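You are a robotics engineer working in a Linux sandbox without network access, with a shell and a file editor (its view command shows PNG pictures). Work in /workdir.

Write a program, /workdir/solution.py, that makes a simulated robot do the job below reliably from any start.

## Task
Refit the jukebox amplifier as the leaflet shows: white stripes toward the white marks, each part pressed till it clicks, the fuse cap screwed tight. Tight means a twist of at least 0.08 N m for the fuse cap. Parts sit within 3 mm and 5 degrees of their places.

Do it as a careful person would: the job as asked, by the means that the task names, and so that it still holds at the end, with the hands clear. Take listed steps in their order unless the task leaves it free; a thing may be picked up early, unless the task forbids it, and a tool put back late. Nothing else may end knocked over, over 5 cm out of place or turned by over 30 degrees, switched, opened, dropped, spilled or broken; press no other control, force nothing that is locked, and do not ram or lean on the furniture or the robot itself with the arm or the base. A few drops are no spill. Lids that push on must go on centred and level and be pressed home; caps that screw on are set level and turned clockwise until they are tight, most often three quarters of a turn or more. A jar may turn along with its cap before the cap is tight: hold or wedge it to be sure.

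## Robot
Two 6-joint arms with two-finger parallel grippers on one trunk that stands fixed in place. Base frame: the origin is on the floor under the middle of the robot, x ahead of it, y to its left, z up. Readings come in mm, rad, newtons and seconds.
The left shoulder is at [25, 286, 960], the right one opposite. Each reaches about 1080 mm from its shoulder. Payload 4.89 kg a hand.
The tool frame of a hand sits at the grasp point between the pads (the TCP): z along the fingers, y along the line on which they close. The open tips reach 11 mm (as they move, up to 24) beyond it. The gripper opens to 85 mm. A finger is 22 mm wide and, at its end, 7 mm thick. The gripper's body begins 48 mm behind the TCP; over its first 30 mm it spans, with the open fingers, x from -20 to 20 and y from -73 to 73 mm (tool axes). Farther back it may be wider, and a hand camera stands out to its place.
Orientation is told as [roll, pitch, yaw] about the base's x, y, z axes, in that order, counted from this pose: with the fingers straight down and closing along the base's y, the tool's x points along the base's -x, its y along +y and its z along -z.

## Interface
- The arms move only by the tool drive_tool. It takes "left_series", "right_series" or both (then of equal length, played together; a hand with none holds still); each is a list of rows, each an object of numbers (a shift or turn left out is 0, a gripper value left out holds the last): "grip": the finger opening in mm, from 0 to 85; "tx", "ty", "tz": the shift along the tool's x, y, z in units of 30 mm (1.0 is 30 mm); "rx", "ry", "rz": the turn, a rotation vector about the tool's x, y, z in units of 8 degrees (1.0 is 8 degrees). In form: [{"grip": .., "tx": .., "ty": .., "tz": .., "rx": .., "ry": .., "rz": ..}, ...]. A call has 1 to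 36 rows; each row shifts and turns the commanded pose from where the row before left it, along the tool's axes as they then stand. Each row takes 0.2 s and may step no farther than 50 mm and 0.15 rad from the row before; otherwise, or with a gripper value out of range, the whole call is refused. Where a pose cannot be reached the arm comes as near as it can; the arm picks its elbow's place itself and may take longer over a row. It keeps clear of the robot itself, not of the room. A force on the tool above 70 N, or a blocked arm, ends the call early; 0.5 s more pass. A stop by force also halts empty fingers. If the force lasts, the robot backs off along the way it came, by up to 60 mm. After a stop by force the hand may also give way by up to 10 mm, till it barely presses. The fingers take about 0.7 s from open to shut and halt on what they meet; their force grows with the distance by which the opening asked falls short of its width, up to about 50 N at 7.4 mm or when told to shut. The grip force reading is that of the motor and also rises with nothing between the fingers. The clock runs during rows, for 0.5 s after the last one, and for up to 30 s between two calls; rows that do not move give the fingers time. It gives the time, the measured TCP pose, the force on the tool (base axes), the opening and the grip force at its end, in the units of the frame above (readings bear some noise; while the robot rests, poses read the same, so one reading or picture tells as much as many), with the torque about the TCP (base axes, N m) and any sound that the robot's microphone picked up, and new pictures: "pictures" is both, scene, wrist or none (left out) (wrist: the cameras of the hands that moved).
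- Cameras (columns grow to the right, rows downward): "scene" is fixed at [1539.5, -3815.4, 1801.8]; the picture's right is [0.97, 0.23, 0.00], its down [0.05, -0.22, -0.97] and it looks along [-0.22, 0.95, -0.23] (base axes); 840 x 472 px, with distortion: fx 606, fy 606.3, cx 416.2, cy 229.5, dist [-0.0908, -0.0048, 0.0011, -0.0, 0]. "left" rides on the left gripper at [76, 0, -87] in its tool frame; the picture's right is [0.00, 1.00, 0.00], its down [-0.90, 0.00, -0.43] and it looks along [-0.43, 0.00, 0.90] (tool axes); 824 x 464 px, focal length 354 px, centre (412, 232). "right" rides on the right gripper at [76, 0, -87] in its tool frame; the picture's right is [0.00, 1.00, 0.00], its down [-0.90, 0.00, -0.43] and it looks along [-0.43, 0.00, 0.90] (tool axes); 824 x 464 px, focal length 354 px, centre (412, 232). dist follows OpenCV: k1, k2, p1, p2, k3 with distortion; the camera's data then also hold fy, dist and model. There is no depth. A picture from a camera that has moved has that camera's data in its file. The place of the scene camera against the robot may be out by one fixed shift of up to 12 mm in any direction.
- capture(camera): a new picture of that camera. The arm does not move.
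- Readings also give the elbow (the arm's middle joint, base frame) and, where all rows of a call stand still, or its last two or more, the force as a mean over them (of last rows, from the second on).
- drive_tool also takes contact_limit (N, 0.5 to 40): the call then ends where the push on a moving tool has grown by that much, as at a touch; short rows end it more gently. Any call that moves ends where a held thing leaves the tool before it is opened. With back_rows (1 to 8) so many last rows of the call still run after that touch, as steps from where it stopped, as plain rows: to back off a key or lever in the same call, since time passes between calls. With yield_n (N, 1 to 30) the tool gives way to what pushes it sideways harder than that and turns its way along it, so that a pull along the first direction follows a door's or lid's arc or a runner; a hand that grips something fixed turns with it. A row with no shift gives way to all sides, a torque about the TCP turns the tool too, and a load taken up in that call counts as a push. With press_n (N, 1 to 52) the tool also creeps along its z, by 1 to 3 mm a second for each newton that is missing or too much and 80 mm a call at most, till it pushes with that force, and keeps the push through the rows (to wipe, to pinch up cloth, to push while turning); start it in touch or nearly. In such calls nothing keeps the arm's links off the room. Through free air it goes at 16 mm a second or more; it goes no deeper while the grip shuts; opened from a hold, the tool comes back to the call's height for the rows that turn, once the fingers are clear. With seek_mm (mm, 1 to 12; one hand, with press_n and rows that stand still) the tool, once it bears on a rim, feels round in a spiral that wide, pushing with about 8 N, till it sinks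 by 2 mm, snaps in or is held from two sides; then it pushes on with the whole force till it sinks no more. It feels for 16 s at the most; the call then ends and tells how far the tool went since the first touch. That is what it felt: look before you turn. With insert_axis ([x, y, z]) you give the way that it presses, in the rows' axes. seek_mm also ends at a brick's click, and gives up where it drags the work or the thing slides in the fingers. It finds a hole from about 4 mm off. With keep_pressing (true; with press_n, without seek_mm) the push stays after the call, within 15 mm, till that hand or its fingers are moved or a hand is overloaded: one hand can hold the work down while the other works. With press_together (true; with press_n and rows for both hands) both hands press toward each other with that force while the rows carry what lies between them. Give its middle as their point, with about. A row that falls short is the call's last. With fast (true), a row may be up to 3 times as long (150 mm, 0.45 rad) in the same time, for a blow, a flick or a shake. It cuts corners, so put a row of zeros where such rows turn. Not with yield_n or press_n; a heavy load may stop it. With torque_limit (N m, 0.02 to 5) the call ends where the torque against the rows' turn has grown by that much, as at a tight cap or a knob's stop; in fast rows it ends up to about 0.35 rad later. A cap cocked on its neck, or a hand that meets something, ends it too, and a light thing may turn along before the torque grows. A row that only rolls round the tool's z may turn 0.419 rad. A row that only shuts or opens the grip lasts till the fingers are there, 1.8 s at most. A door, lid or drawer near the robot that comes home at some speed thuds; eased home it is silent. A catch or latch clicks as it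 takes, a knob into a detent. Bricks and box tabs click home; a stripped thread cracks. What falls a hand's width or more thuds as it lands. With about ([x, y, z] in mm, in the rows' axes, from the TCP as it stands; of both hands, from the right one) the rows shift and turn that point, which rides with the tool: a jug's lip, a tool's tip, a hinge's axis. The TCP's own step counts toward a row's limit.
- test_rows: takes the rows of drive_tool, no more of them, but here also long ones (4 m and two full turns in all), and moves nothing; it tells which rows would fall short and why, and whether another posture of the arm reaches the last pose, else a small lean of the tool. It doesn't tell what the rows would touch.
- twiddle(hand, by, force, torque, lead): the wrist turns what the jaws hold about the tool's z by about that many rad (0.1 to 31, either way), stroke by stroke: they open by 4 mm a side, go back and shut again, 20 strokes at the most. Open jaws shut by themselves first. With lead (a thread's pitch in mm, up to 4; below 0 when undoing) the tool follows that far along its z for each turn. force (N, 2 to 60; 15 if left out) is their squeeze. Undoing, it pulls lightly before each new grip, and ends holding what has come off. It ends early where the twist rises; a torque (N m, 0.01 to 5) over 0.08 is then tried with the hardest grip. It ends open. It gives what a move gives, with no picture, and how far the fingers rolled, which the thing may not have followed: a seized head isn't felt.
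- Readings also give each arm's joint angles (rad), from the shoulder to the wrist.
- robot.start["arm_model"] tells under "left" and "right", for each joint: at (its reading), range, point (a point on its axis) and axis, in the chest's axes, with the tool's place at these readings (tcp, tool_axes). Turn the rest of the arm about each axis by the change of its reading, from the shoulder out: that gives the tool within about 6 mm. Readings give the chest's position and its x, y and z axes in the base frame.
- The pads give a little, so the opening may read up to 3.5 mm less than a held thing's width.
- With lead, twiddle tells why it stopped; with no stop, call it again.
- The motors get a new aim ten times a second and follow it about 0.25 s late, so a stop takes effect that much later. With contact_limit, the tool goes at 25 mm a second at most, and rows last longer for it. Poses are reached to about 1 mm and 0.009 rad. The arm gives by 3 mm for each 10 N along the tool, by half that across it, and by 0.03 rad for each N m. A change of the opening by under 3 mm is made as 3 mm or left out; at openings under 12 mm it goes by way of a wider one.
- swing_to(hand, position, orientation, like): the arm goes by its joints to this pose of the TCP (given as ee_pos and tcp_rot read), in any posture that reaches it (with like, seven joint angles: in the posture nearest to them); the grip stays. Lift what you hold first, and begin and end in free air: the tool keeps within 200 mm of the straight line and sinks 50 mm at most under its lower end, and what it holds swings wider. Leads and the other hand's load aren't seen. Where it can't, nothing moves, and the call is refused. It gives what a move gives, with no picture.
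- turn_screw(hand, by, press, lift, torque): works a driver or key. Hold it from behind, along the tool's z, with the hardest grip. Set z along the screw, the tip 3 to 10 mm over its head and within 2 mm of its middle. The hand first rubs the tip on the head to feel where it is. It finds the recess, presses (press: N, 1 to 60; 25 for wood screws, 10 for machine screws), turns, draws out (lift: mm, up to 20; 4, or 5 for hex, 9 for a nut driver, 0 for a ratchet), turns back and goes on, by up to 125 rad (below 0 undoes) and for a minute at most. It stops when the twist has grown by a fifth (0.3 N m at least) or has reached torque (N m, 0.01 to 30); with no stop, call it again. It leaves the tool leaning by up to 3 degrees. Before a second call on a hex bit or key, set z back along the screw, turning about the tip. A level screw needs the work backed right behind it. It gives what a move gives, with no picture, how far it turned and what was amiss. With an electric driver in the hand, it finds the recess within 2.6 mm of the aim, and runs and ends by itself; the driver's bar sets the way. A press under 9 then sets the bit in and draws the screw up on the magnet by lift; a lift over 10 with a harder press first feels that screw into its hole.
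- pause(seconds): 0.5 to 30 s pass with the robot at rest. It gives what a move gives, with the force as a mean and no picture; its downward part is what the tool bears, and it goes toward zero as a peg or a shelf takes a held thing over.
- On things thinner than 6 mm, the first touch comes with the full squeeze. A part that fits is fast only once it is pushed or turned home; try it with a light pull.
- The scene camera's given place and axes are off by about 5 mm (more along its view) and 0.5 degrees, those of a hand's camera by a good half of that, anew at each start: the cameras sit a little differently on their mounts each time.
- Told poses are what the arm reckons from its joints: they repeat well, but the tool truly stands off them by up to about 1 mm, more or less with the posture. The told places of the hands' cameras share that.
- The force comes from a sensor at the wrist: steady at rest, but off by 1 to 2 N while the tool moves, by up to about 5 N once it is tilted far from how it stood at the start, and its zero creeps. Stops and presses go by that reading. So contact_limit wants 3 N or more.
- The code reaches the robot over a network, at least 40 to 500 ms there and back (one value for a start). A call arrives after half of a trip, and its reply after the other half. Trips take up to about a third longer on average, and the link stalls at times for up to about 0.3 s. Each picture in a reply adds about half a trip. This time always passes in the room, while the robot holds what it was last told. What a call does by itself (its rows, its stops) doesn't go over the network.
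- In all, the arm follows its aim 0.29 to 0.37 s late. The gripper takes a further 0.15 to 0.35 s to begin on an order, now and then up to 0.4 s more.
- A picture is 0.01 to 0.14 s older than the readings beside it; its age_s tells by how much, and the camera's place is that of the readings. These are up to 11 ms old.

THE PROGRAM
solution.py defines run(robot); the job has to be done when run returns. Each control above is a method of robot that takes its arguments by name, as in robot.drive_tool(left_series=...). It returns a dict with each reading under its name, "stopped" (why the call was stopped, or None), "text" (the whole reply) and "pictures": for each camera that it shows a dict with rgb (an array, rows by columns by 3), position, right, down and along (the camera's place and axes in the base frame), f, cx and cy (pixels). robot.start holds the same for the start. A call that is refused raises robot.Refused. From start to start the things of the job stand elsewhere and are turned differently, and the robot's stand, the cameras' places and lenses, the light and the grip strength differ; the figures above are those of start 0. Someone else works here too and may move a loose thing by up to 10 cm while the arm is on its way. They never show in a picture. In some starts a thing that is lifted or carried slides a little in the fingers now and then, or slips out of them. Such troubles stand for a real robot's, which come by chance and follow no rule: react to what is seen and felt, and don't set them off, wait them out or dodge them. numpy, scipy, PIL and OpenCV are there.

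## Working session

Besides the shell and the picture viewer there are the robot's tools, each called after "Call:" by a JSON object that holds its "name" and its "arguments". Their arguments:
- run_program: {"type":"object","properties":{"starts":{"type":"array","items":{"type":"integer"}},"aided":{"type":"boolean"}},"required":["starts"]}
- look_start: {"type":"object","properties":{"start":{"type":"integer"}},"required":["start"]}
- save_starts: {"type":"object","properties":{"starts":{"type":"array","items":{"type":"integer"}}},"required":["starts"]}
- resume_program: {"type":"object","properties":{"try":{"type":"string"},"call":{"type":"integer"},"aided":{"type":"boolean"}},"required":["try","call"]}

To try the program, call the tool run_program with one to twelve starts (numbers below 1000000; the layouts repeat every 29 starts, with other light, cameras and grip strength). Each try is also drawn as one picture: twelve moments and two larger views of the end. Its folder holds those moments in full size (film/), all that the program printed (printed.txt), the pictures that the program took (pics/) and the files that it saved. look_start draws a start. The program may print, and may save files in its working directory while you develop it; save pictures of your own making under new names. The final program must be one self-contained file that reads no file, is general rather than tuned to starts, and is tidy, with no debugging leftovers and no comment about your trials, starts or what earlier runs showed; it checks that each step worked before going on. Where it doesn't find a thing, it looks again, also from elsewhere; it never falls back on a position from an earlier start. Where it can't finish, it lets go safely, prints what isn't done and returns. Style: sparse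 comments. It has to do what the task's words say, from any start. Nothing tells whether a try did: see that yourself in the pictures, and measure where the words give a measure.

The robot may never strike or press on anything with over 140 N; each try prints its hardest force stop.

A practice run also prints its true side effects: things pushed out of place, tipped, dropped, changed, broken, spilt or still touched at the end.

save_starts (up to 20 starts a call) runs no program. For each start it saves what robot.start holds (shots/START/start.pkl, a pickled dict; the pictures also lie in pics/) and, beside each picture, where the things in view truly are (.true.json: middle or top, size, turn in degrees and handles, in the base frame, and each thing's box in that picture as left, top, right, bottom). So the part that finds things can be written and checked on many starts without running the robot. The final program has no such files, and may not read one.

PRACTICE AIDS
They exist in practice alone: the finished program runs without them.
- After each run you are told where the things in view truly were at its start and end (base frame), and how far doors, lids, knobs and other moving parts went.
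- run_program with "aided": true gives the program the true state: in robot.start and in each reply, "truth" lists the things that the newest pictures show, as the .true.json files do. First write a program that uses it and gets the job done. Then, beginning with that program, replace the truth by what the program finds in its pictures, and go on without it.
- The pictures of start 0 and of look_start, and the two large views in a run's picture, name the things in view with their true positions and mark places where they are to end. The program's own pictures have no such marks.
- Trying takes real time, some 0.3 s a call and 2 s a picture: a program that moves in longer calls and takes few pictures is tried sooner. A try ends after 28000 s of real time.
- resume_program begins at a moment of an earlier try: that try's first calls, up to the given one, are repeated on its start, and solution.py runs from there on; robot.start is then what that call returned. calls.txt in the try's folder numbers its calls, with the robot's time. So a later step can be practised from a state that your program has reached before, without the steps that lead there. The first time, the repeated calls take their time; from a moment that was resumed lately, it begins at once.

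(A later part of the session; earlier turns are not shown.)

```bash
cd /workdir && wc -l src/* && cat build.sh py ed.py dev.py
```

```text
  166 src/a_geometry.py
  189 src/b_model.py
  178 src/c_view.py
   68 src/d1_chassis.py
  110 src/d2_outline.py
  225 src/d3_scene.py
   74 src/d4_held.py
  191 src/e_motion.py
  300 src/f_plans.py
  318 src/g_job.py
   83 src/x_dev.py
 1902 total
cd /workdir; if [ "$1" = dev ]; then cat src/[a-x]*_*.py > solution.py; else cat src/[a-w]*_*.py > solution.py; fi; python -m py_compile solution.py && wc -l solution.py
#!/bin/bash
cd /workdir; rm -f view/m.png; PYTHONPATH=/workdir:$PYTHONPATH OMP_NUM_THREADS=1 OPENBLAS_NUM_THREADS=1 python "$@"
def sub(p, *pairs):
    p='/workdir/src/'+p; s=open(p).read()
    for a,b in pairs:
        assert a in s,(p,a); s=s.replace(a,b)
    open(p,'w').write(s)
def cut(p,a,b,new):
    p='/workdir/src/'+p; s=open(p).read(); i=s.index(a); j=s.index(b,i) if b else len(s); open(p,'w').write(s[:i]+new+s[j:])
import pickle, glob, json, time, sys, os
for _f in sorted(glob.glob('/workdir/src/[a-w]*_*.py')): exec(compile(open(_f).read(), _f, 'exec'))
np.set_printoptions(suppress=True, precision=2, linewidth=170)
def mkview(d):
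    v = View.__new__(View); v.__dict__.update(d); return v
def data(s, cal=False):
    log = pickle.load(open(f'/workdir/data/{s}.pkl', 'rb')); T = {}
    for _, _, tr in log:
        for t in tr: T[(t['name'], tuple(t['centre']))] = t
    V = [(t, mkview(v)) for t, v, _ in log]; cast = {v.hand: colour_cast(v.rgb) for _, v in V[:2]}
    for _, v in V: v.cast = cast[v.hand]
    if cal:
        m, C = pickle.load(open('/workdir/data/cal.pkl', 'rb'))[s]
        for _, v in V: v.mount[:] = m[v.hand]
        return V, list(T.values()), C
    return V, list(T.values())
def save(ims, cols, f='m', scale=1):
    ims = [np.clip(i, 0, 255).astype(np.uint8) for i in ims]; ims = [np.dstack([i] * 3) if i.ndim == 2 else i for i in ims]
    h, w = max(i.shape[0] for i in ims), max(i.shape[1] for i in ims)
    ims = [cv2.copyMakeBorder(i, 0, h - i.shape[0] + 2, 0, w - i.shape[1] + 2, 0) for i in ims]
    ims += [ims[0] * 0] * (-len(ims) % cols)
    im = np.vstack([np.hstack(ims[k:k + cols]) for k in range(0, len(ims), cols)])
    cv2.imwrite(f'/workdir/view/{f}.png', cv2.resize(im, None, fx=scale, fy=scale, interpolation=cv2.INTER_AREA if scale < 1 else cv2.INTER_CUBIC)[..., ::-1])
def label(im, t, p=(3, 12), c=(255, 255, 0), s=.4):
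    im = np.ascontiguousarray(im); cv2.putText(im, str(t), p, 0, s, c, 1, cv2.LINE_AA); return im
def truth(T, name): return [t for t in T if name in t['name']]
def true_chassis(T):
    ch = truth(T, 'chassis')[0]; C = shift(*ch['centre'][:2], 730) @ turn(z=ch['yaw'] * DEG)
    return C, (C if abs(ch['yaw']) < 110 else C @ turn(z=np.pi))
NAME = {k.name: k for k in KINDS}; NAME['cartridge fuse'] = FUSE
def draw(v, kind, pose, half=60, zoom=2, col=(0, 255, 0)):
    c = v.project(apply(pose, [0, 0, kind.length / 2])); M = np.array([[zoom, 0, zoom * (half - c[0])], [0, zoom, zoom * (half - c[1])]])
    im = cv2.warpAffine(v.rgb, M, (int(2 * half * zoom),) * 2, flags=cv2.INTER_CUBIC)
    if col:
        for p in v.project(apply(pose, outline(kind, apply(inv(pose), v.camera[:3, 3]))[0])): cv2.circle(im, np.int32(M @ [*p, 1] + .5), 0, col, -1)
    return im
def best_views(V, p, n=3):
    ok = [v for v in V if v.read(v.clear, p + np.array([[30, 0, 0], [-30, 0, 0], [0, 30, 0], [0, -30, 0], [0, 0, 0]])).min() > .99]
    return sorted(ok, key=lambda v: norm(v.camera[:3, 3] - p))[:n]
def scene(s):
    S = pickle.load(open(f'/workdir/data/sc/{s}.pkl', 'rb'))
    for p in S.parts: p.kind = NAME[p.kind.name]
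    return S
def runlog(r):
    d = glob.glob(f'/workdir/runs/{r}')[0]; L = pickle.load(open(d + '/log.pkl', 'rb'))
    F = [f for f in sorted(glob.glob(d + '/pics/*.png'), key=lambda f: (int(os.path.basename(f).split('_')[0]), f)) if 'scene' not in f]
    for l, f in zip(L, F): l['file'] = f
    return d, L
def lview(l):
    v = mkview(l['view']); assert v.hand in l['file']; v.rgb = cv2.imread(l['file'])[..., ::-1].copy(); return v
def locates(r):
    """(views, kind, survey pose, sunk, truth) for each close look"""
    d, L = runlog(r); out = []
    for a, b in zip(L, L[1:]):
        if a['tag'][-1:] == b['tag'][-1:] == ('locate',) and b['n'] - a['n'] <= 3 and not (out and out[-1][5] is a):
            V = [lview(a), lview(b)]
            k, p, sunk = min(a['parts'], key=lambda p: sum(norm(v.project(apply(p[1], [0, 0, NAME[p[0]].length / 2])) - [412, 170]) for v in V))
            T = truth(a['truth'] + b['truth'], k); c = apply(p, [0, 0, NAME[k].length / 2])
            out.append((V, NAME[k], p, sunk, min(T, key=lambda t: norm(t['centre'] - c)) if T else None, b))
    for o in out:
        for v in o[0]: v.set_bare(v.plain == np.bincount(v.plain.ravel())[1:].argmax() + 1)
    return out
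```

```bash
cd /workdir && cat src/a_geometry.py src/b_model.py src/c_view.py
```

```text
"""Refits the jukebox amplifier with both arms, seeing through the hand cameras."""
import itertools
from dataclasses import dataclass
from functools import cache, cached_property

import cv2
import numpy as np
from scipy import ndimage
from scipy.optimize import least_squares
from scipy.sparse.csgraph import dijkstra
from scipy.spatial.transform import Rotation

# ---------------------------------------------------------------- geometry (mm, rad)

UP = np.array([0.0, 0.0, 1.0])
DEG = np.pi / 180
inv, norm = np.linalg.inv, np.linalg.norm


def unit(v):
    v = np.asarray(v, float)
    return v / np.maximum(norm(v, axis=-1, keepdims=True), 1e-12)


def frame(position=(0, 0, 0), axes=np.eye(3)):
    position, axes = np.asarray(position, float), np.asarray(axes)
    pose = np.zeros(np.broadcast_shapes(position.shape[:-1], axes.shape[:-2]) + (4, 4))
    pose[..., :3, :3], pose[..., :3, 3], pose[..., 3, 3] = axes, position, 1
    return pose


def vector(x, y, z):
    return np.stack(np.broadcast_arrays(x, y, z), -1).astype(float)


def shift(x=0, y=0, z=0):
    return frame(vector(x, y, z))


def turn(x=0, y=0, z=0):
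    v = vector(x, y, z)
    return frame(axes=Rotation.from_rotvec(v.reshape(-1, 3)).as_matrix().reshape(v.shape + (3,)))


def nudge(six):
    return shift(*six[:3]) @ turn(*six[3:])


def apply(pose, points):
    moved = np.asarray(points) @ np.swapaxes(pose[..., :3, :3], -1, -2)
    return moved + (pose[..., None, :3, 3] if pose.ndim > 2 else pose[:3, 3])


def angle_of(pose):
    return np.arccos(np.clip((np.trace(pose[..., :3, :3], axis1=-2, axis2=-1) - 1) / 2, -1, 1))


def wrap(angle):
    return (angle + np.pi) % (2 * np.pi) - np.pi


def combos(*axes):
    """Every combination of the given values, one array an axis."""
    return [a.ravel() for a in np.meshgrid(*axes, indexing='ij')]


def circle(n):
    return np.arange(n) * 2 * np.pi / n - np.pi


def between(a, b, step):
    rv = Rotation.from_matrix((inv(a) @ b)[:3, :3]).as_rotvec()
    n = int(np.ceil(max(norm(b[:3, 3] - a[:3, 3]) / step, norm(rv) / 0.12, 1)))
    t = np.arange(1, n + 1)[:, None] / n
    return frame(a[:3, 3] + (b[:3, 3] - a[:3, 3]) * t, (a @ turn(*(rv * t).T))[:, :3, :3])


class Failed(Exception):
    """A step did not work."""


# ---------------------------------------------------------------- the arms

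DOWN = turn(y=np.pi)
EYE = frame((76, 0, -87), unit([[0, 1, 0], [-0.9026, 0, -0.4305], [-0.4305, 0, 0.9026]]).T)
UPPER_ARM, FOREARM, SIDE, WRIST, HAND = 425, 392, 134, 100, 242
JOINTS_LOW = np.array([-2.9, -1.2, 0.16, -1.05, 0.35, -3.0])
JOINTS_HIGH = np.array([2.9, 1.85, 2.7, 4.6, 2.79, 3.0])


def tip(opening):
    """How far the fingertips reach beyond the TCP."""
    return np.sqrt(57.15 ** 2 - (opening / 2 - 5.3) ** 2) - 32.4


@cache
def hand_balls(opening):
    """Spheres (x, y, z, radius) that cover a hand, in its tool frame."""
    t, h = tip(opening), opening / 2

    def row(a, b, radius, n):
        return [(*p, radius) for p in np.linspace(a, b, n)]

    finger = [(x, h + y, t, 0) for x in (-11, 11) for y in (0, 7.5)]
    for x in (-7.3, 0, 7.3):
        finger += row((x, h + 3.75, t - 3.75), (x, h + 3.75, t - 31), 3.75, 5)
    for x in (-6.5, 6.5):
        finger += row((x, h + 7.6, t - 39), (x, h + 16, t - 45), 8, 2)
        finger += row((x, h + 25.6, t - 51), (x, 55 + h / 5, t - 88 - h / 4), 8, 5)
    for x in (-11.5, 11.5):
        finger += row((x, h + 7.6, t - 45), (x, 13, -77), 8.5, 5)
    finger += [(0, 44, -80, 13)]
    body = row((0, -18, -88), (0, 18, -88), 24, 3) + row((0, 0, -112), (0, 0, -190), 40, 4)
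    body += row((84, -8, -100), (84, 8, -100), 22, 2) + row((45, 0, -128), (68, 0, -116), 12, 2)
    body += [(-52, 0, z, 20) for z in (-92, -112)]
    return np.array(finger + [(x, -y, z, r) for x, y, z, r in finger] + [(*p, r + 3) for *p, r in body])


class Chain:
    """Kinematics of one arm with its elbow up."""

    def __init__(self, side, base):
        self.side, self.base = side, np.asarray(base, float)

    def forward(self, q):
        """The tool poses, and spheres along the wrist and the links."""
        s, a = self.side, [q[..., i, None] for i in range(6)]
        out = np.cos(a[0]) * [1, 0, 0] - s * np.sin(a[0]) * [0, 1, 0]
        across = -s * np.cross(UP, out)

        def ray(angle):
            return np.sin(angle) * out + np.cos(angle) * UP

        elbow = self.base + UPPER_ARM * ray(a[1])
        wrist = elbow + FOREARM * ray(a[1] + a[2])
        pitch = a[1] + a[2] - a[3] + np.pi / 2
        w = ray(pitch)
        z = np.sin(a[4]) * ray(pitch + np.pi / 2) + np.cos(a[4]) * across
        x = -np.cos(a[5]) * w + s * np.sin(a[5]) * np.cross(z, w)
        bend = wrist + SIDE * across
        knuckle = bend + WRIST * w
        links = [elbow + (wrist - elbow) * t for t in np.linspace(0, 1, 7)]
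        links += [wrist + 65 * across, bend, bend - 25 * w, bend + 50 * w, knuckle, knuckle - 25 * z]
        links += [elbow + 138 * across, (elbow + self.base) / 2 + 138 * across]
        links = np.stack(links, -2)
        tool = frame(knuckle + HAND * z, np.stack([x, np.cross(z, x), z], -1))
        return tool, np.concatenate([links, np.full(links.shape[:-1] + (1,), 56)], -1)

    def joints(self, tool):
        """The joint angles for tool poses, NaN where these are out of reach."""
        s, x, z = self.side, tool[..., :3, 0], tool[..., :3, 2]
        p = tool[..., :3, 3] - HAND * z - self.base
        with np.errstate(invalid='ignore', divide='ignore'):
            swing = np.arctan2(p[..., 1], p[..., 0]) + s * np.arcsin(SIDE / norm(p[..., :2], axis=-1))
            out = vector(np.cos(swing), np.sin(swing), 0)
            lean = np.arccos(-s * (z * np.cross(UP, out)).sum(-1))
            pitch = wrap(np.arctan2(-z[..., 2], (z * out).sum(-1)) - np.pi / 2) + np.pi / 2
            w = np.sin(pitch)[..., None] * out + np.cos(pitch)[..., None] * UP
            roll = np.arctan2(s * (x * np.cross(z, w)).sum(-1), -(x * w).sum(-1))
            far, high = (p * out).sum(-1) - WRIST * np.sin(pitch), p[..., 2] - WRIST * np.cos(pitch)
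            elbow = np.arccos((far ** 2 + high ** 2 - UPPER_ARM ** 2 - FOREARM ** 2) / (2 * UPPER_ARM * FOREARM))
            lift = np.arctan2(far, high) - np.arctan2(FOREARM * np.sin(elbow), UPPER_ARM + FOREARM * np.cos(elbow))
            q = np.stack([-s * swing, lift, elbow, lift + elbow - pitch + np.pi / 2, lean, roll], -1)
            return np.where(((q > JOINTS_LOW) & (q < JOINTS_HIGH)).all(-1, keepdims=True), q, np.nan)


# ---------------------------------------------------------------- the parts and the chassis

@dataclass(frozen=True)
class Kind:
    """A solid of revolution. Its frame has z from foot to top, and x toward the stripe if it has one."""
    name: str
    profile: tuple      # (z, radius) from the foot up
    zones: tuple        # (z up to which it goes, material)
    split: float        # z that parts the hand at its foot from the hand at its top
    rings: tuple = ()   # (z, radius) of further circles that show
    flat: bool = False  # stands on its foot
    keyed: bool = False

    @property
    def length(self):
        return self.profile[-1][0]

    @property
    def girth(self):
        return max(r for _, r in self.profile)

    @property
    def pins(self):
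        end, material = self.zones[0]
        return end if material == 'pins' else 0

    @property
    def plain(self):
        """Whether its ends are alike in colour."""
        return len({material for _, material in self.zones} - {'pins'}) == 1

    def zone(self, z):
        return np.searchsorted([end for end, _ in self.zones[:-1]], z)

    def radius(self, z):
        return np.interp(z, *np.transpose(self.profile))

    def width(self, low, high):
        return 2 * self.radius(np.linspace(low, high, 30)).max()

    @cached_property
    def drums(self):
        """The (z from, z to, radius) of cylinders that hold it."""
        cuts = [0] + [end for end, _ in self.zones]
        return [(low, high, self.width(low + 0.01, high - 0.01) / 2) for low, high in zip(cuts, cuts[1:])]

    def balls(self):
        z = np.linspace(0, self.length, int(self.length / 4) + 1)
        r = np.minimum(self.radius(z), np.minimum(z, self.length - z) + 0.3 * self.radius(z))
        return np.column_stack([0 * z, 0 * z, z, r])


OCTAL = ((0, 9.5), (10, 9.5), (10, 16.25), (28, 16.25))
BULB = Kind('pilot bulb', ((0, 3), (7, 3), (7, 5), (22, 5), (26, 3)), ((7, 'brass'), (26, 'cream')), 14)
FUSE = Kind('fuse', ((0, 3), (32, 3)), ((32, 'steel'),), 21, rings=((6, 3), (26, 3)))
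KNOB = Kind('volume knob', ((0, 15), (20, 15)), ((20, 'cream'),), 3, flat=True)
COVER = Kind('lamp cover', ((0, 11), (30, 11), (35, 9), (37, 4)), ((37, 'red'),), 15)
FUSE_CAP = Kind('fuse cap', ((0, 12.5), (25, 12.5)), ((25, 'black'),), 10, flat=True)
SMALL = Kind('small valve', ((0, 6.4), (7, 6.4), (7, 10.3), (44.5, 10.3), (50.3, 6), (52, 1)),
             ((7, 'pins'), (52, 'glass')), 26, rings=((15.5, 7.9), (39, 7.9), (44.5, 10.2)))
SHIELD = Kind('valve shield', ((0, 13.75), (58.5, 13.75), (60, 12.25)), ((60, 'metal'),), 30, rings=((0, 12.1), (58.5, 13.75), (60, 4.9)))
CAPACITOR = Kind('capacitor', OCTAL + ((28, 17), (76.5, 17), (78, 15.5)),
                 ((10, 'pins'), (28, 'black'), (78, 'blue')), 48, rings=((78, 14),), keyed=True)
OUTPUT = Kind('output valve', OCTAL + ((28, 15), (77, 15), (85, 11.5), (88, 3)),
              ((10, 'pins'), (28, 'black'), (88, 'glass')), 54, keyed=True)
TALL = Kind('tall valve', OCTAL + ((28, 15), (65, 21), (72, 21), (88, 14), (98, 13.7), (104, 8), (106, 2)),
            ((10, 'pins'), (28, 'brown'), (106, 'glass')), 56, keyed=True)
BASE = Kind('base', OCTAL, ((10, 'pins'), (28, 'black')), 0)


@dataclass(frozen=True)
class Seat:
    """A place in the chassis frame: x along it, y to its back, z up from the table."""
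    kind: Kind
    x: float
    y: float
    z: float        # of the part's foot when it is home
    mouth: float    # the highest that the foot can touch anything

    def pose(self):
        return shift(self.x, self.y, self.z) @ turn(z=-90 * DEG)


SMALL_SOCKETS = ((-120, -64), (-65, -64), (-10, -64))
OCTAL_SOCKETS = ((0, 68), (-35, 0), (35, 0), (-105, 0))
JOB = ([Seat(BULB, 52, -66, 56, 64), Seat(FUSE, 112, -6, 54, 74),
        Seat(KNOB, 115, -64, 58, 72), Seat(COVER, 52, -66, 55, 82), Seat(FUSE_CAP, 112, -6, 66, 86)]
       + [Seat(SMALL, x, y, 55.1, 62.1) for x, y in SMALL_SOCKETS]
       + [Seat(SHIELD, x, y, 55, 107) for x, y in SMALL_SOCKETS]
       + [Seat(kind, x, y, 56.2, 66.2) for kind, (x, y) in zip((CAPACITOR, OUTPUT, OUTPUT, TALL), OCTAL_SOCKETS)])
KINDS = list(dict.fromkeys(seat.kind for seat in JOB))
USUAL_TABLE, DECK, BLOCK_TOP = 730, 50, 18

# The valve block's holes: x, y, radius, and the height of the foot of a part that stands in it.
BLOCK_HOLES = {OUTPUT: ((-69, 61, 10.5, 8), (-65, -5, 10.5, 8)), TALL: ((0, 61, 10.5, 8),),
               CAPACITOR: ((69, 60, 10.5, 8),), SMALL: ((4, -4, 7, 11), (60, -4, 7, 11), (60, -60, 7, 11)),
               BULB: ((2, -62, 3.7, 11),), FUSE: ((-55, -62, 3.7, 4),)}

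# Log brightness against the table, red and blue against green; then how far each may stray.
MATERIALS = {'glass': ((-0.8, 0, 0), (0.5, 0.12, 0.12)), 'pins': ((-0.5, 0, 0), (0.7, 0.12, 0.12)),
             'metal': ((0.1, 0, 0), (0.55, 0.08, 0.08)), 'black': ((-1.6, 0, 0), (1.0, 0.15, 0.15)),
             'blue': ((-0.45, -0.55, 0.55), (0.7, 0.3, 0.3)), 'brown': ((-1, 0.5, -0.25), (0.6, 0.25, 0.2)),
             'red': ((-0.9, 1.5, 0.05), (0.7, 0.7, 0.25)), 'cream': ((0.3, 0.02, -0.15), (0.5, 0.1, 0.18)),
             'brass': ((-0.3, 0.12, -0.4), (0.6, 0.2, 0.35)), 'steel': ((-0.3, 0.05, -0.1), (0.9, 0.2, 0.3))}


@dataclass(eq=False)
class Part:
    kind: Kind
    pose: np.ndarray
    sunk: float = 0     # how deep it stands in a hole
    stripe_seen: bool = False

    @property
    def centre(self):
        return apply(self.pose, [0, 0, self.kind.length / 2])

    @property
    def upright(self):
        return self.pose[2, 2] > 0.8

    def turned_over(self):
        return self.pose @ shift(z=self.kind.length) @ turn(y=np.pi)

    def balls(self):
        return placed(self.pose, self.kind.balls())

    def solids(self):
        return [Solid(self.pose @ shift(z=(low + high) / 2), (radius, radius, (high - low) / 2), True)
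                for low, high, radius in self.kind.drums]


@dataclass
class Solid:
    """A box, or a cylinder along z."""
    pose: np.ndarray
    half: tuple
    round: bool = False

    def points(self):
        return apply(self.pose, vector(*combos(*[np.linspace(-h, h, 5) for h in self.half])))


def solids_of(parts):
    return [solid for part in parts for solid in part.solids()]


def chassis_solids(pose):
    posts = ([(x, y, 18.5, 66.2) for x, y in OCTAL_SOCKETS] + [(x, y, 12, 62.1) for x, y in SMALL_SOCKETS]
             + [(52, -66, 8, 64), (115, -64, 3, 72), (112, -6, 10, 64), (112, -6, 7.3, 74)])
    return ([Solid(pose @ shift(z=DECK / 2), (150, 95, DECK / 2))]
            + [Solid(pose @ shift(x, 60, 57), (35, 25, 57)) for x in (-105, 105)]
            + [Solid(pose @ shift(x, y, top / 2), (r, r, top / 2), True) for x, y, r, top in posts])


def leaflet_solids(pose):
    return [Solid(pose @ shift(0, side * 48, 132) @ turn(x=side * 20 * DEG), (218, 5, 145)) for side in (-1, 1)]


def placed(pose, balls):
    centres = apply(pose, balls[:, :3])
    return np.concatenate([centres, np.broadcast_to(balls[:, 3:], centres.shape[:-1] + (1,))], -1)


def gap_to_solids(balls, solids, far=40.0):
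    """The least gap, up to far, of each set of spheres (..., n, 4) to the solids."""
    flat = balls.reshape(-1, 4)
    gaps = np.full(len(flat), float(far))
    low, high = (flat[:, :3] - flat[:, 3:]).min(0), (flat[:, :3] + flat[:, 3:]).max(0)
    for solid in solids:
        middle, extent = solid.pose[:3, 3], np.abs(solid.pose[:3, :3]) @ solid.half + far
        if (middle - extent > high).any() or (middle + extent < low).any():
            continue
        p = np.abs((flat[:, :3] - middle) @ solid.pose[:3, :3])
        near = np.flatnonzero((p - solid.half).max(1) - flat[:, 3] < far)
        p = p[near]
        d = np.column_stack([norm(p[:, :2], axis=1), p[:, 2]]) - solid.half[1:] if solid.round else p - solid.half
        distance = norm(np.maximum(d, 0), axis=1) + np.minimum(d.max(1), 0)
        gaps[near] = np.minimum(gaps[near], distance - flat[near, 3])
    return gaps.reshape(balls.shape[:-1]).min(-1)


def gap_to_balls(balls, others):
    """The least gap of each set of spheres (..., n, 4) to other spheres."""
    a, b = balls[..., :3], others[..., :3]
    square = (a * a).sum(-1)[..., None] + (b * b).sum(-1)[..., None, :] - 2 * a @ np.swapaxes(b, -1, -2)
    return (np.sqrt(np.maximum(square, 0)) - balls[..., 3:] - others[..., None, :, 3]).min((-1, -2))


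# ---------------------------------------------------------------- pictures

def blur(image, sigma):
    return cv2.GaussianBlur(image, (0, 0), sigma)


def disc(radius):
    return cv2.getStructuringElement(cv2.MORPH_ELLIPSE, (2 * int(radius) + 1,) * 2)


def sample(image, pixels):
    """Reads a picture between its pixels; outside it is 0."""
    flat = pixels.reshape(-1, 2).astype(np.float32)
    padded = np.resize(flat, (len(flat) // 1000 + 1, 1000, 2))
    values = cv2.remap(image, padded, None, cv2.INTER_LINEAR).reshape((-1,) + image.shape[2:])
    return values[:len(flat)].reshape(pixels.shape[:-1] + image.shape[2:])


def tones(rgb):
    """Log brightness, and the log ratios of red and of blue to green."""
    red, green, blue = cv2.split(np.log(rgb.astype(np.float32) + 12))
    return cv2.merge([(red + green + blue) / 3, red - green, blue - green])


def slope(image):
    return cv2.Sobel(image, -1, 1, 0) / 8, cv2.Sobel(image, -1, 0, 1) / 8


def colour_cast(rgb):
    """The tint of a camera, from the smooth and nearly grey parts of a picture of the table."""
    tone = blur(tones(rgb), 1.5)
    tints = tone[(np.hypot(*slope(tone[..., 0])) < 0.01) & (tone[..., 0] > 4.3), 1:]
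    cast = np.zeros(2)
    for reach in (0.2, 0.1, 0.06):
        cast = np.median(tints[norm(tints - cast, axis=1) < reach], axis=0)
    return np.float32([0, *cast])


class View:
    """A hand camera's picture, with the pixels that the robot itself covers."""

    def __init__(self, picture, arm, arms):
        self.rgb, self.hand, self.tool = picture['rgb'], arm.name, arm.measured
        self.tools = {a.name: a.measured for a in arms}
        self.focal, self.centre = picture['f'], np.array([picture['cx'], picture['cy']]) - 0.5
        self.mount, self.cast = arm.mount, arm.cast
        self.robot_balls = np.vstack([a.balls(a.q, loaded=False) for a in arms])

    @property
    def camera(self):
        return self.tool @ EYE @ nudge(self.mount)

    def project(self, points, camera=None):
        p = apply(inv(self.camera if camera is None else camera), points)
        return p[..., :2] / np.maximum(p[..., 2:], 1e-3) * self.focal + self.centre

    def cover(self, balls):
        """The pixels that the spheres hide."""
        mask = np.zeros(self.rgb.shape[:2], np.uint8)
        rim = vector(np.cos(circle(12)), np.sin(circle(12)), 0)
        for *centre, radius in placed(inv(self.camera), balls):
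            ray = unit(centre)
            side = unit(np.cross(ray, [0.01, 1, 0]))
            p = centre + radius * 1.04 * rim @ np.array([side, np.cross(ray, side), ray])
            if p[:, 2].min() > 10:
                cv2.fillConvexPoly(mask, np.int32(p[:, :2] / p[:, 2:] * self.focal + self.centre + 0.5), 1)
        return mask

    def unhidden(self, solids, level):
        """1 where neither the robot nor a solid hides what lies at that height."""
        mask = self.clear.copy()
        for solid in solids:
            points = solid.points()
            points[:, 2] = np.maximum(points[:, 2], level)
            points = points[apply(inv(self.camera), points)[:, 2] > 20]
            if len(points):
                cv2.fillConvexPoly(mask, cv2.convexHull(np.int32(self.project(points))), 0)
        return mask

    @cached_property
    def clear(self):
        """1 where the robot is not in the way."""
        hidden = cv2.morphologyEx(self.cover(self.robot_balls + [0, 0, 0, 1.5]), cv2.MORPH_CLOSE, disc(12))
        return 1 - hidden.astype(np.float32)

    @cached_property
    def tone(self):
        return blur(tones(self.rgb) - self.cast * (self.rgb.min(2, keepdims=True) < 250), 0.7)

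    @cached_property
    def plain(self):
        """Numbers the smooth grey patches, which may be bare table."""
        light, red, blue = cv2.split(blur(self.tone, 1))
        grey = (np.abs(red) < 0.055) & (np.abs(blue) < 0.13) & (light > 3.9)
        mask = np.uint8(grey & (np.hypot(*slope(light)) < 0.02) & (self.clear > 0))
        return cv2.connectedComponents(cv2.morphologyEx(mask, cv2.MORPH_OPEN, disc(1)), None, 4, cv2.CV_16U)[1]

    def set_bare(self, pixels):
        """Notes the pixels of bare table, and how bright the table is round each place in the picture."""
        self.bare = np.uint8(pixels)
        small = cv2.merge([self.bare * self.tone[..., 0], np.float32(pixels)])[::8, ::8]
        small = blur(small, 4) + 0.01 * small.mean((0, 1)) + np.float32([5e-6, 1e-6])
        self.table_light = small[..., 0] / small[..., 1]

    def against_table(self):
        tone = blur(self.tone, 1)
        tone[..., 0] -= cv2.resize(self.table_light, self.bare.shape[::-1])
        return tone

    def read(self, image, points):
        return sample(image, self.project(points))

    def flatten(self, image, grid, z=0, between_pixels=cv2.INTER_LINEAR):
        """An image as it falls on the cells of a grid at height z; 0 where they do not show."""
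        plane = (inv(self.camera) @ grid.pose @ shift(*grid.corner, z))[:3, [0, 1, 3]] * [grid.step, grid.step, 1]
        lens = np.array([[self.focal, 0, self.centre[0]], [0, self.focal, self.centre[1]], [0, 0, 1]])
        flat = cv2.warpPerspective(image, lens @ plane, grid.shape[::-1], flags=between_pixels | cv2.WARP_INVERSE_MAP)
        rows, columns = np.ogrid[:grid.shape[0], :grid.shape[1]]
        flat[plane[2, 0] * columns < -plane[2, 1] * rows - plane[2, 2]] = 0
        return flat


class Grid:
    """Square cells round the origin of a frame, with columns along its x and rows along its y."""

    def __init__(self, pose, half_x, half_y, step):
        self.pose, self.step = pose, step
        xs, ys = (np.arange(-(h // step), h // step + 1, dtype=np.float32) * step for h in (half_x, half_y))
        self.x, self.y, self.corner, self.shape = xs[None], ys[:, None], np.array([xs[0], ys[0]]), (len(ys), len(xs))

    def point(self, row, column):
        return apply(self.pose, vector(self.x[0, column], self.y[row, 0], 0))

    def cells(self, points):
        return (apply(inv(self.pose), points)[..., :2] - self.corner) / self.step

    def distance(self, point):
        """How far each cell lies from the foot of a point."""
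        x, y, _ = np.float32(apply(inv(self.pose), point))
        return np.hypot(self.x - x, self.y - y)

    def local(self, yaw):
        """The cells' x and y in axes that are turned by yaw."""
        return self.x * np.cos(yaw) + self.y * np.sin(yaw), self.y * np.cos(yaw) - self.x * np.sin(yaw)

    def search(self, evidence, pattern, reach, yaws):
        """For each cell, the best match of the layers of pattern(x, y) with those of the evidence, and its yaw."""
        window = Grid(self.pose, reach, reach, self.step)
        layers = [np.asarray(layer, np.float32) for layer in evidence]
        best, best_yaw = np.full(self.shape, -np.inf, np.float32), np.zeros(self.shape, np.float32)
        for yaw in yaws:
            kernels = np.float32(pattern(*window.local(yaw))).reshape(-1, *window.shape)
            match = sum(cv2.filter2D(layer, -1, kernel, borderType=cv2.BORDER_CONSTANT)
                        for layer, kernel in zip(layers, kernels))
            best_yaw[match > best], best = yaw, np.maximum(best, match)
        return best, best_yaw

    def peak(self, match, yaw):
        cell = np.unravel_index(match.argmax(), match.shape)
        return frame(self.point(*cell), self.pose[:3, :3]) @ turn(z=yaw[cell]), match[cell]

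    def vote(self, views, z, test):
        """From -1 to 1: how far the views agree that the cells at height z lie in the pixels test(view)."""
        total, seen = 0, 1e-4
        for view in views:
            yes, clear = cv2.split(view.flatten(cv2.merge([view.clear * test(view), view.clear]), self, z))
            total, seen = total + 2 * yes - clear, seen + clear
        return total / seen


def aimed(target, direction, distance, roll):
    """Tool poses whose camera looks along direction and has the target clear of the fingers."""
    along = unit(direction)
    right = unit(np.cross(along, vector(np.cos(roll), np.sin(roll), 0)))
    camera = frame(target - along * np.reshape(distance, (-1, 1)), np.stack([right, np.cross(along, right), along], -1))
    return camera @ turn(x=-10 * DEG) @ inv(EYE)
```

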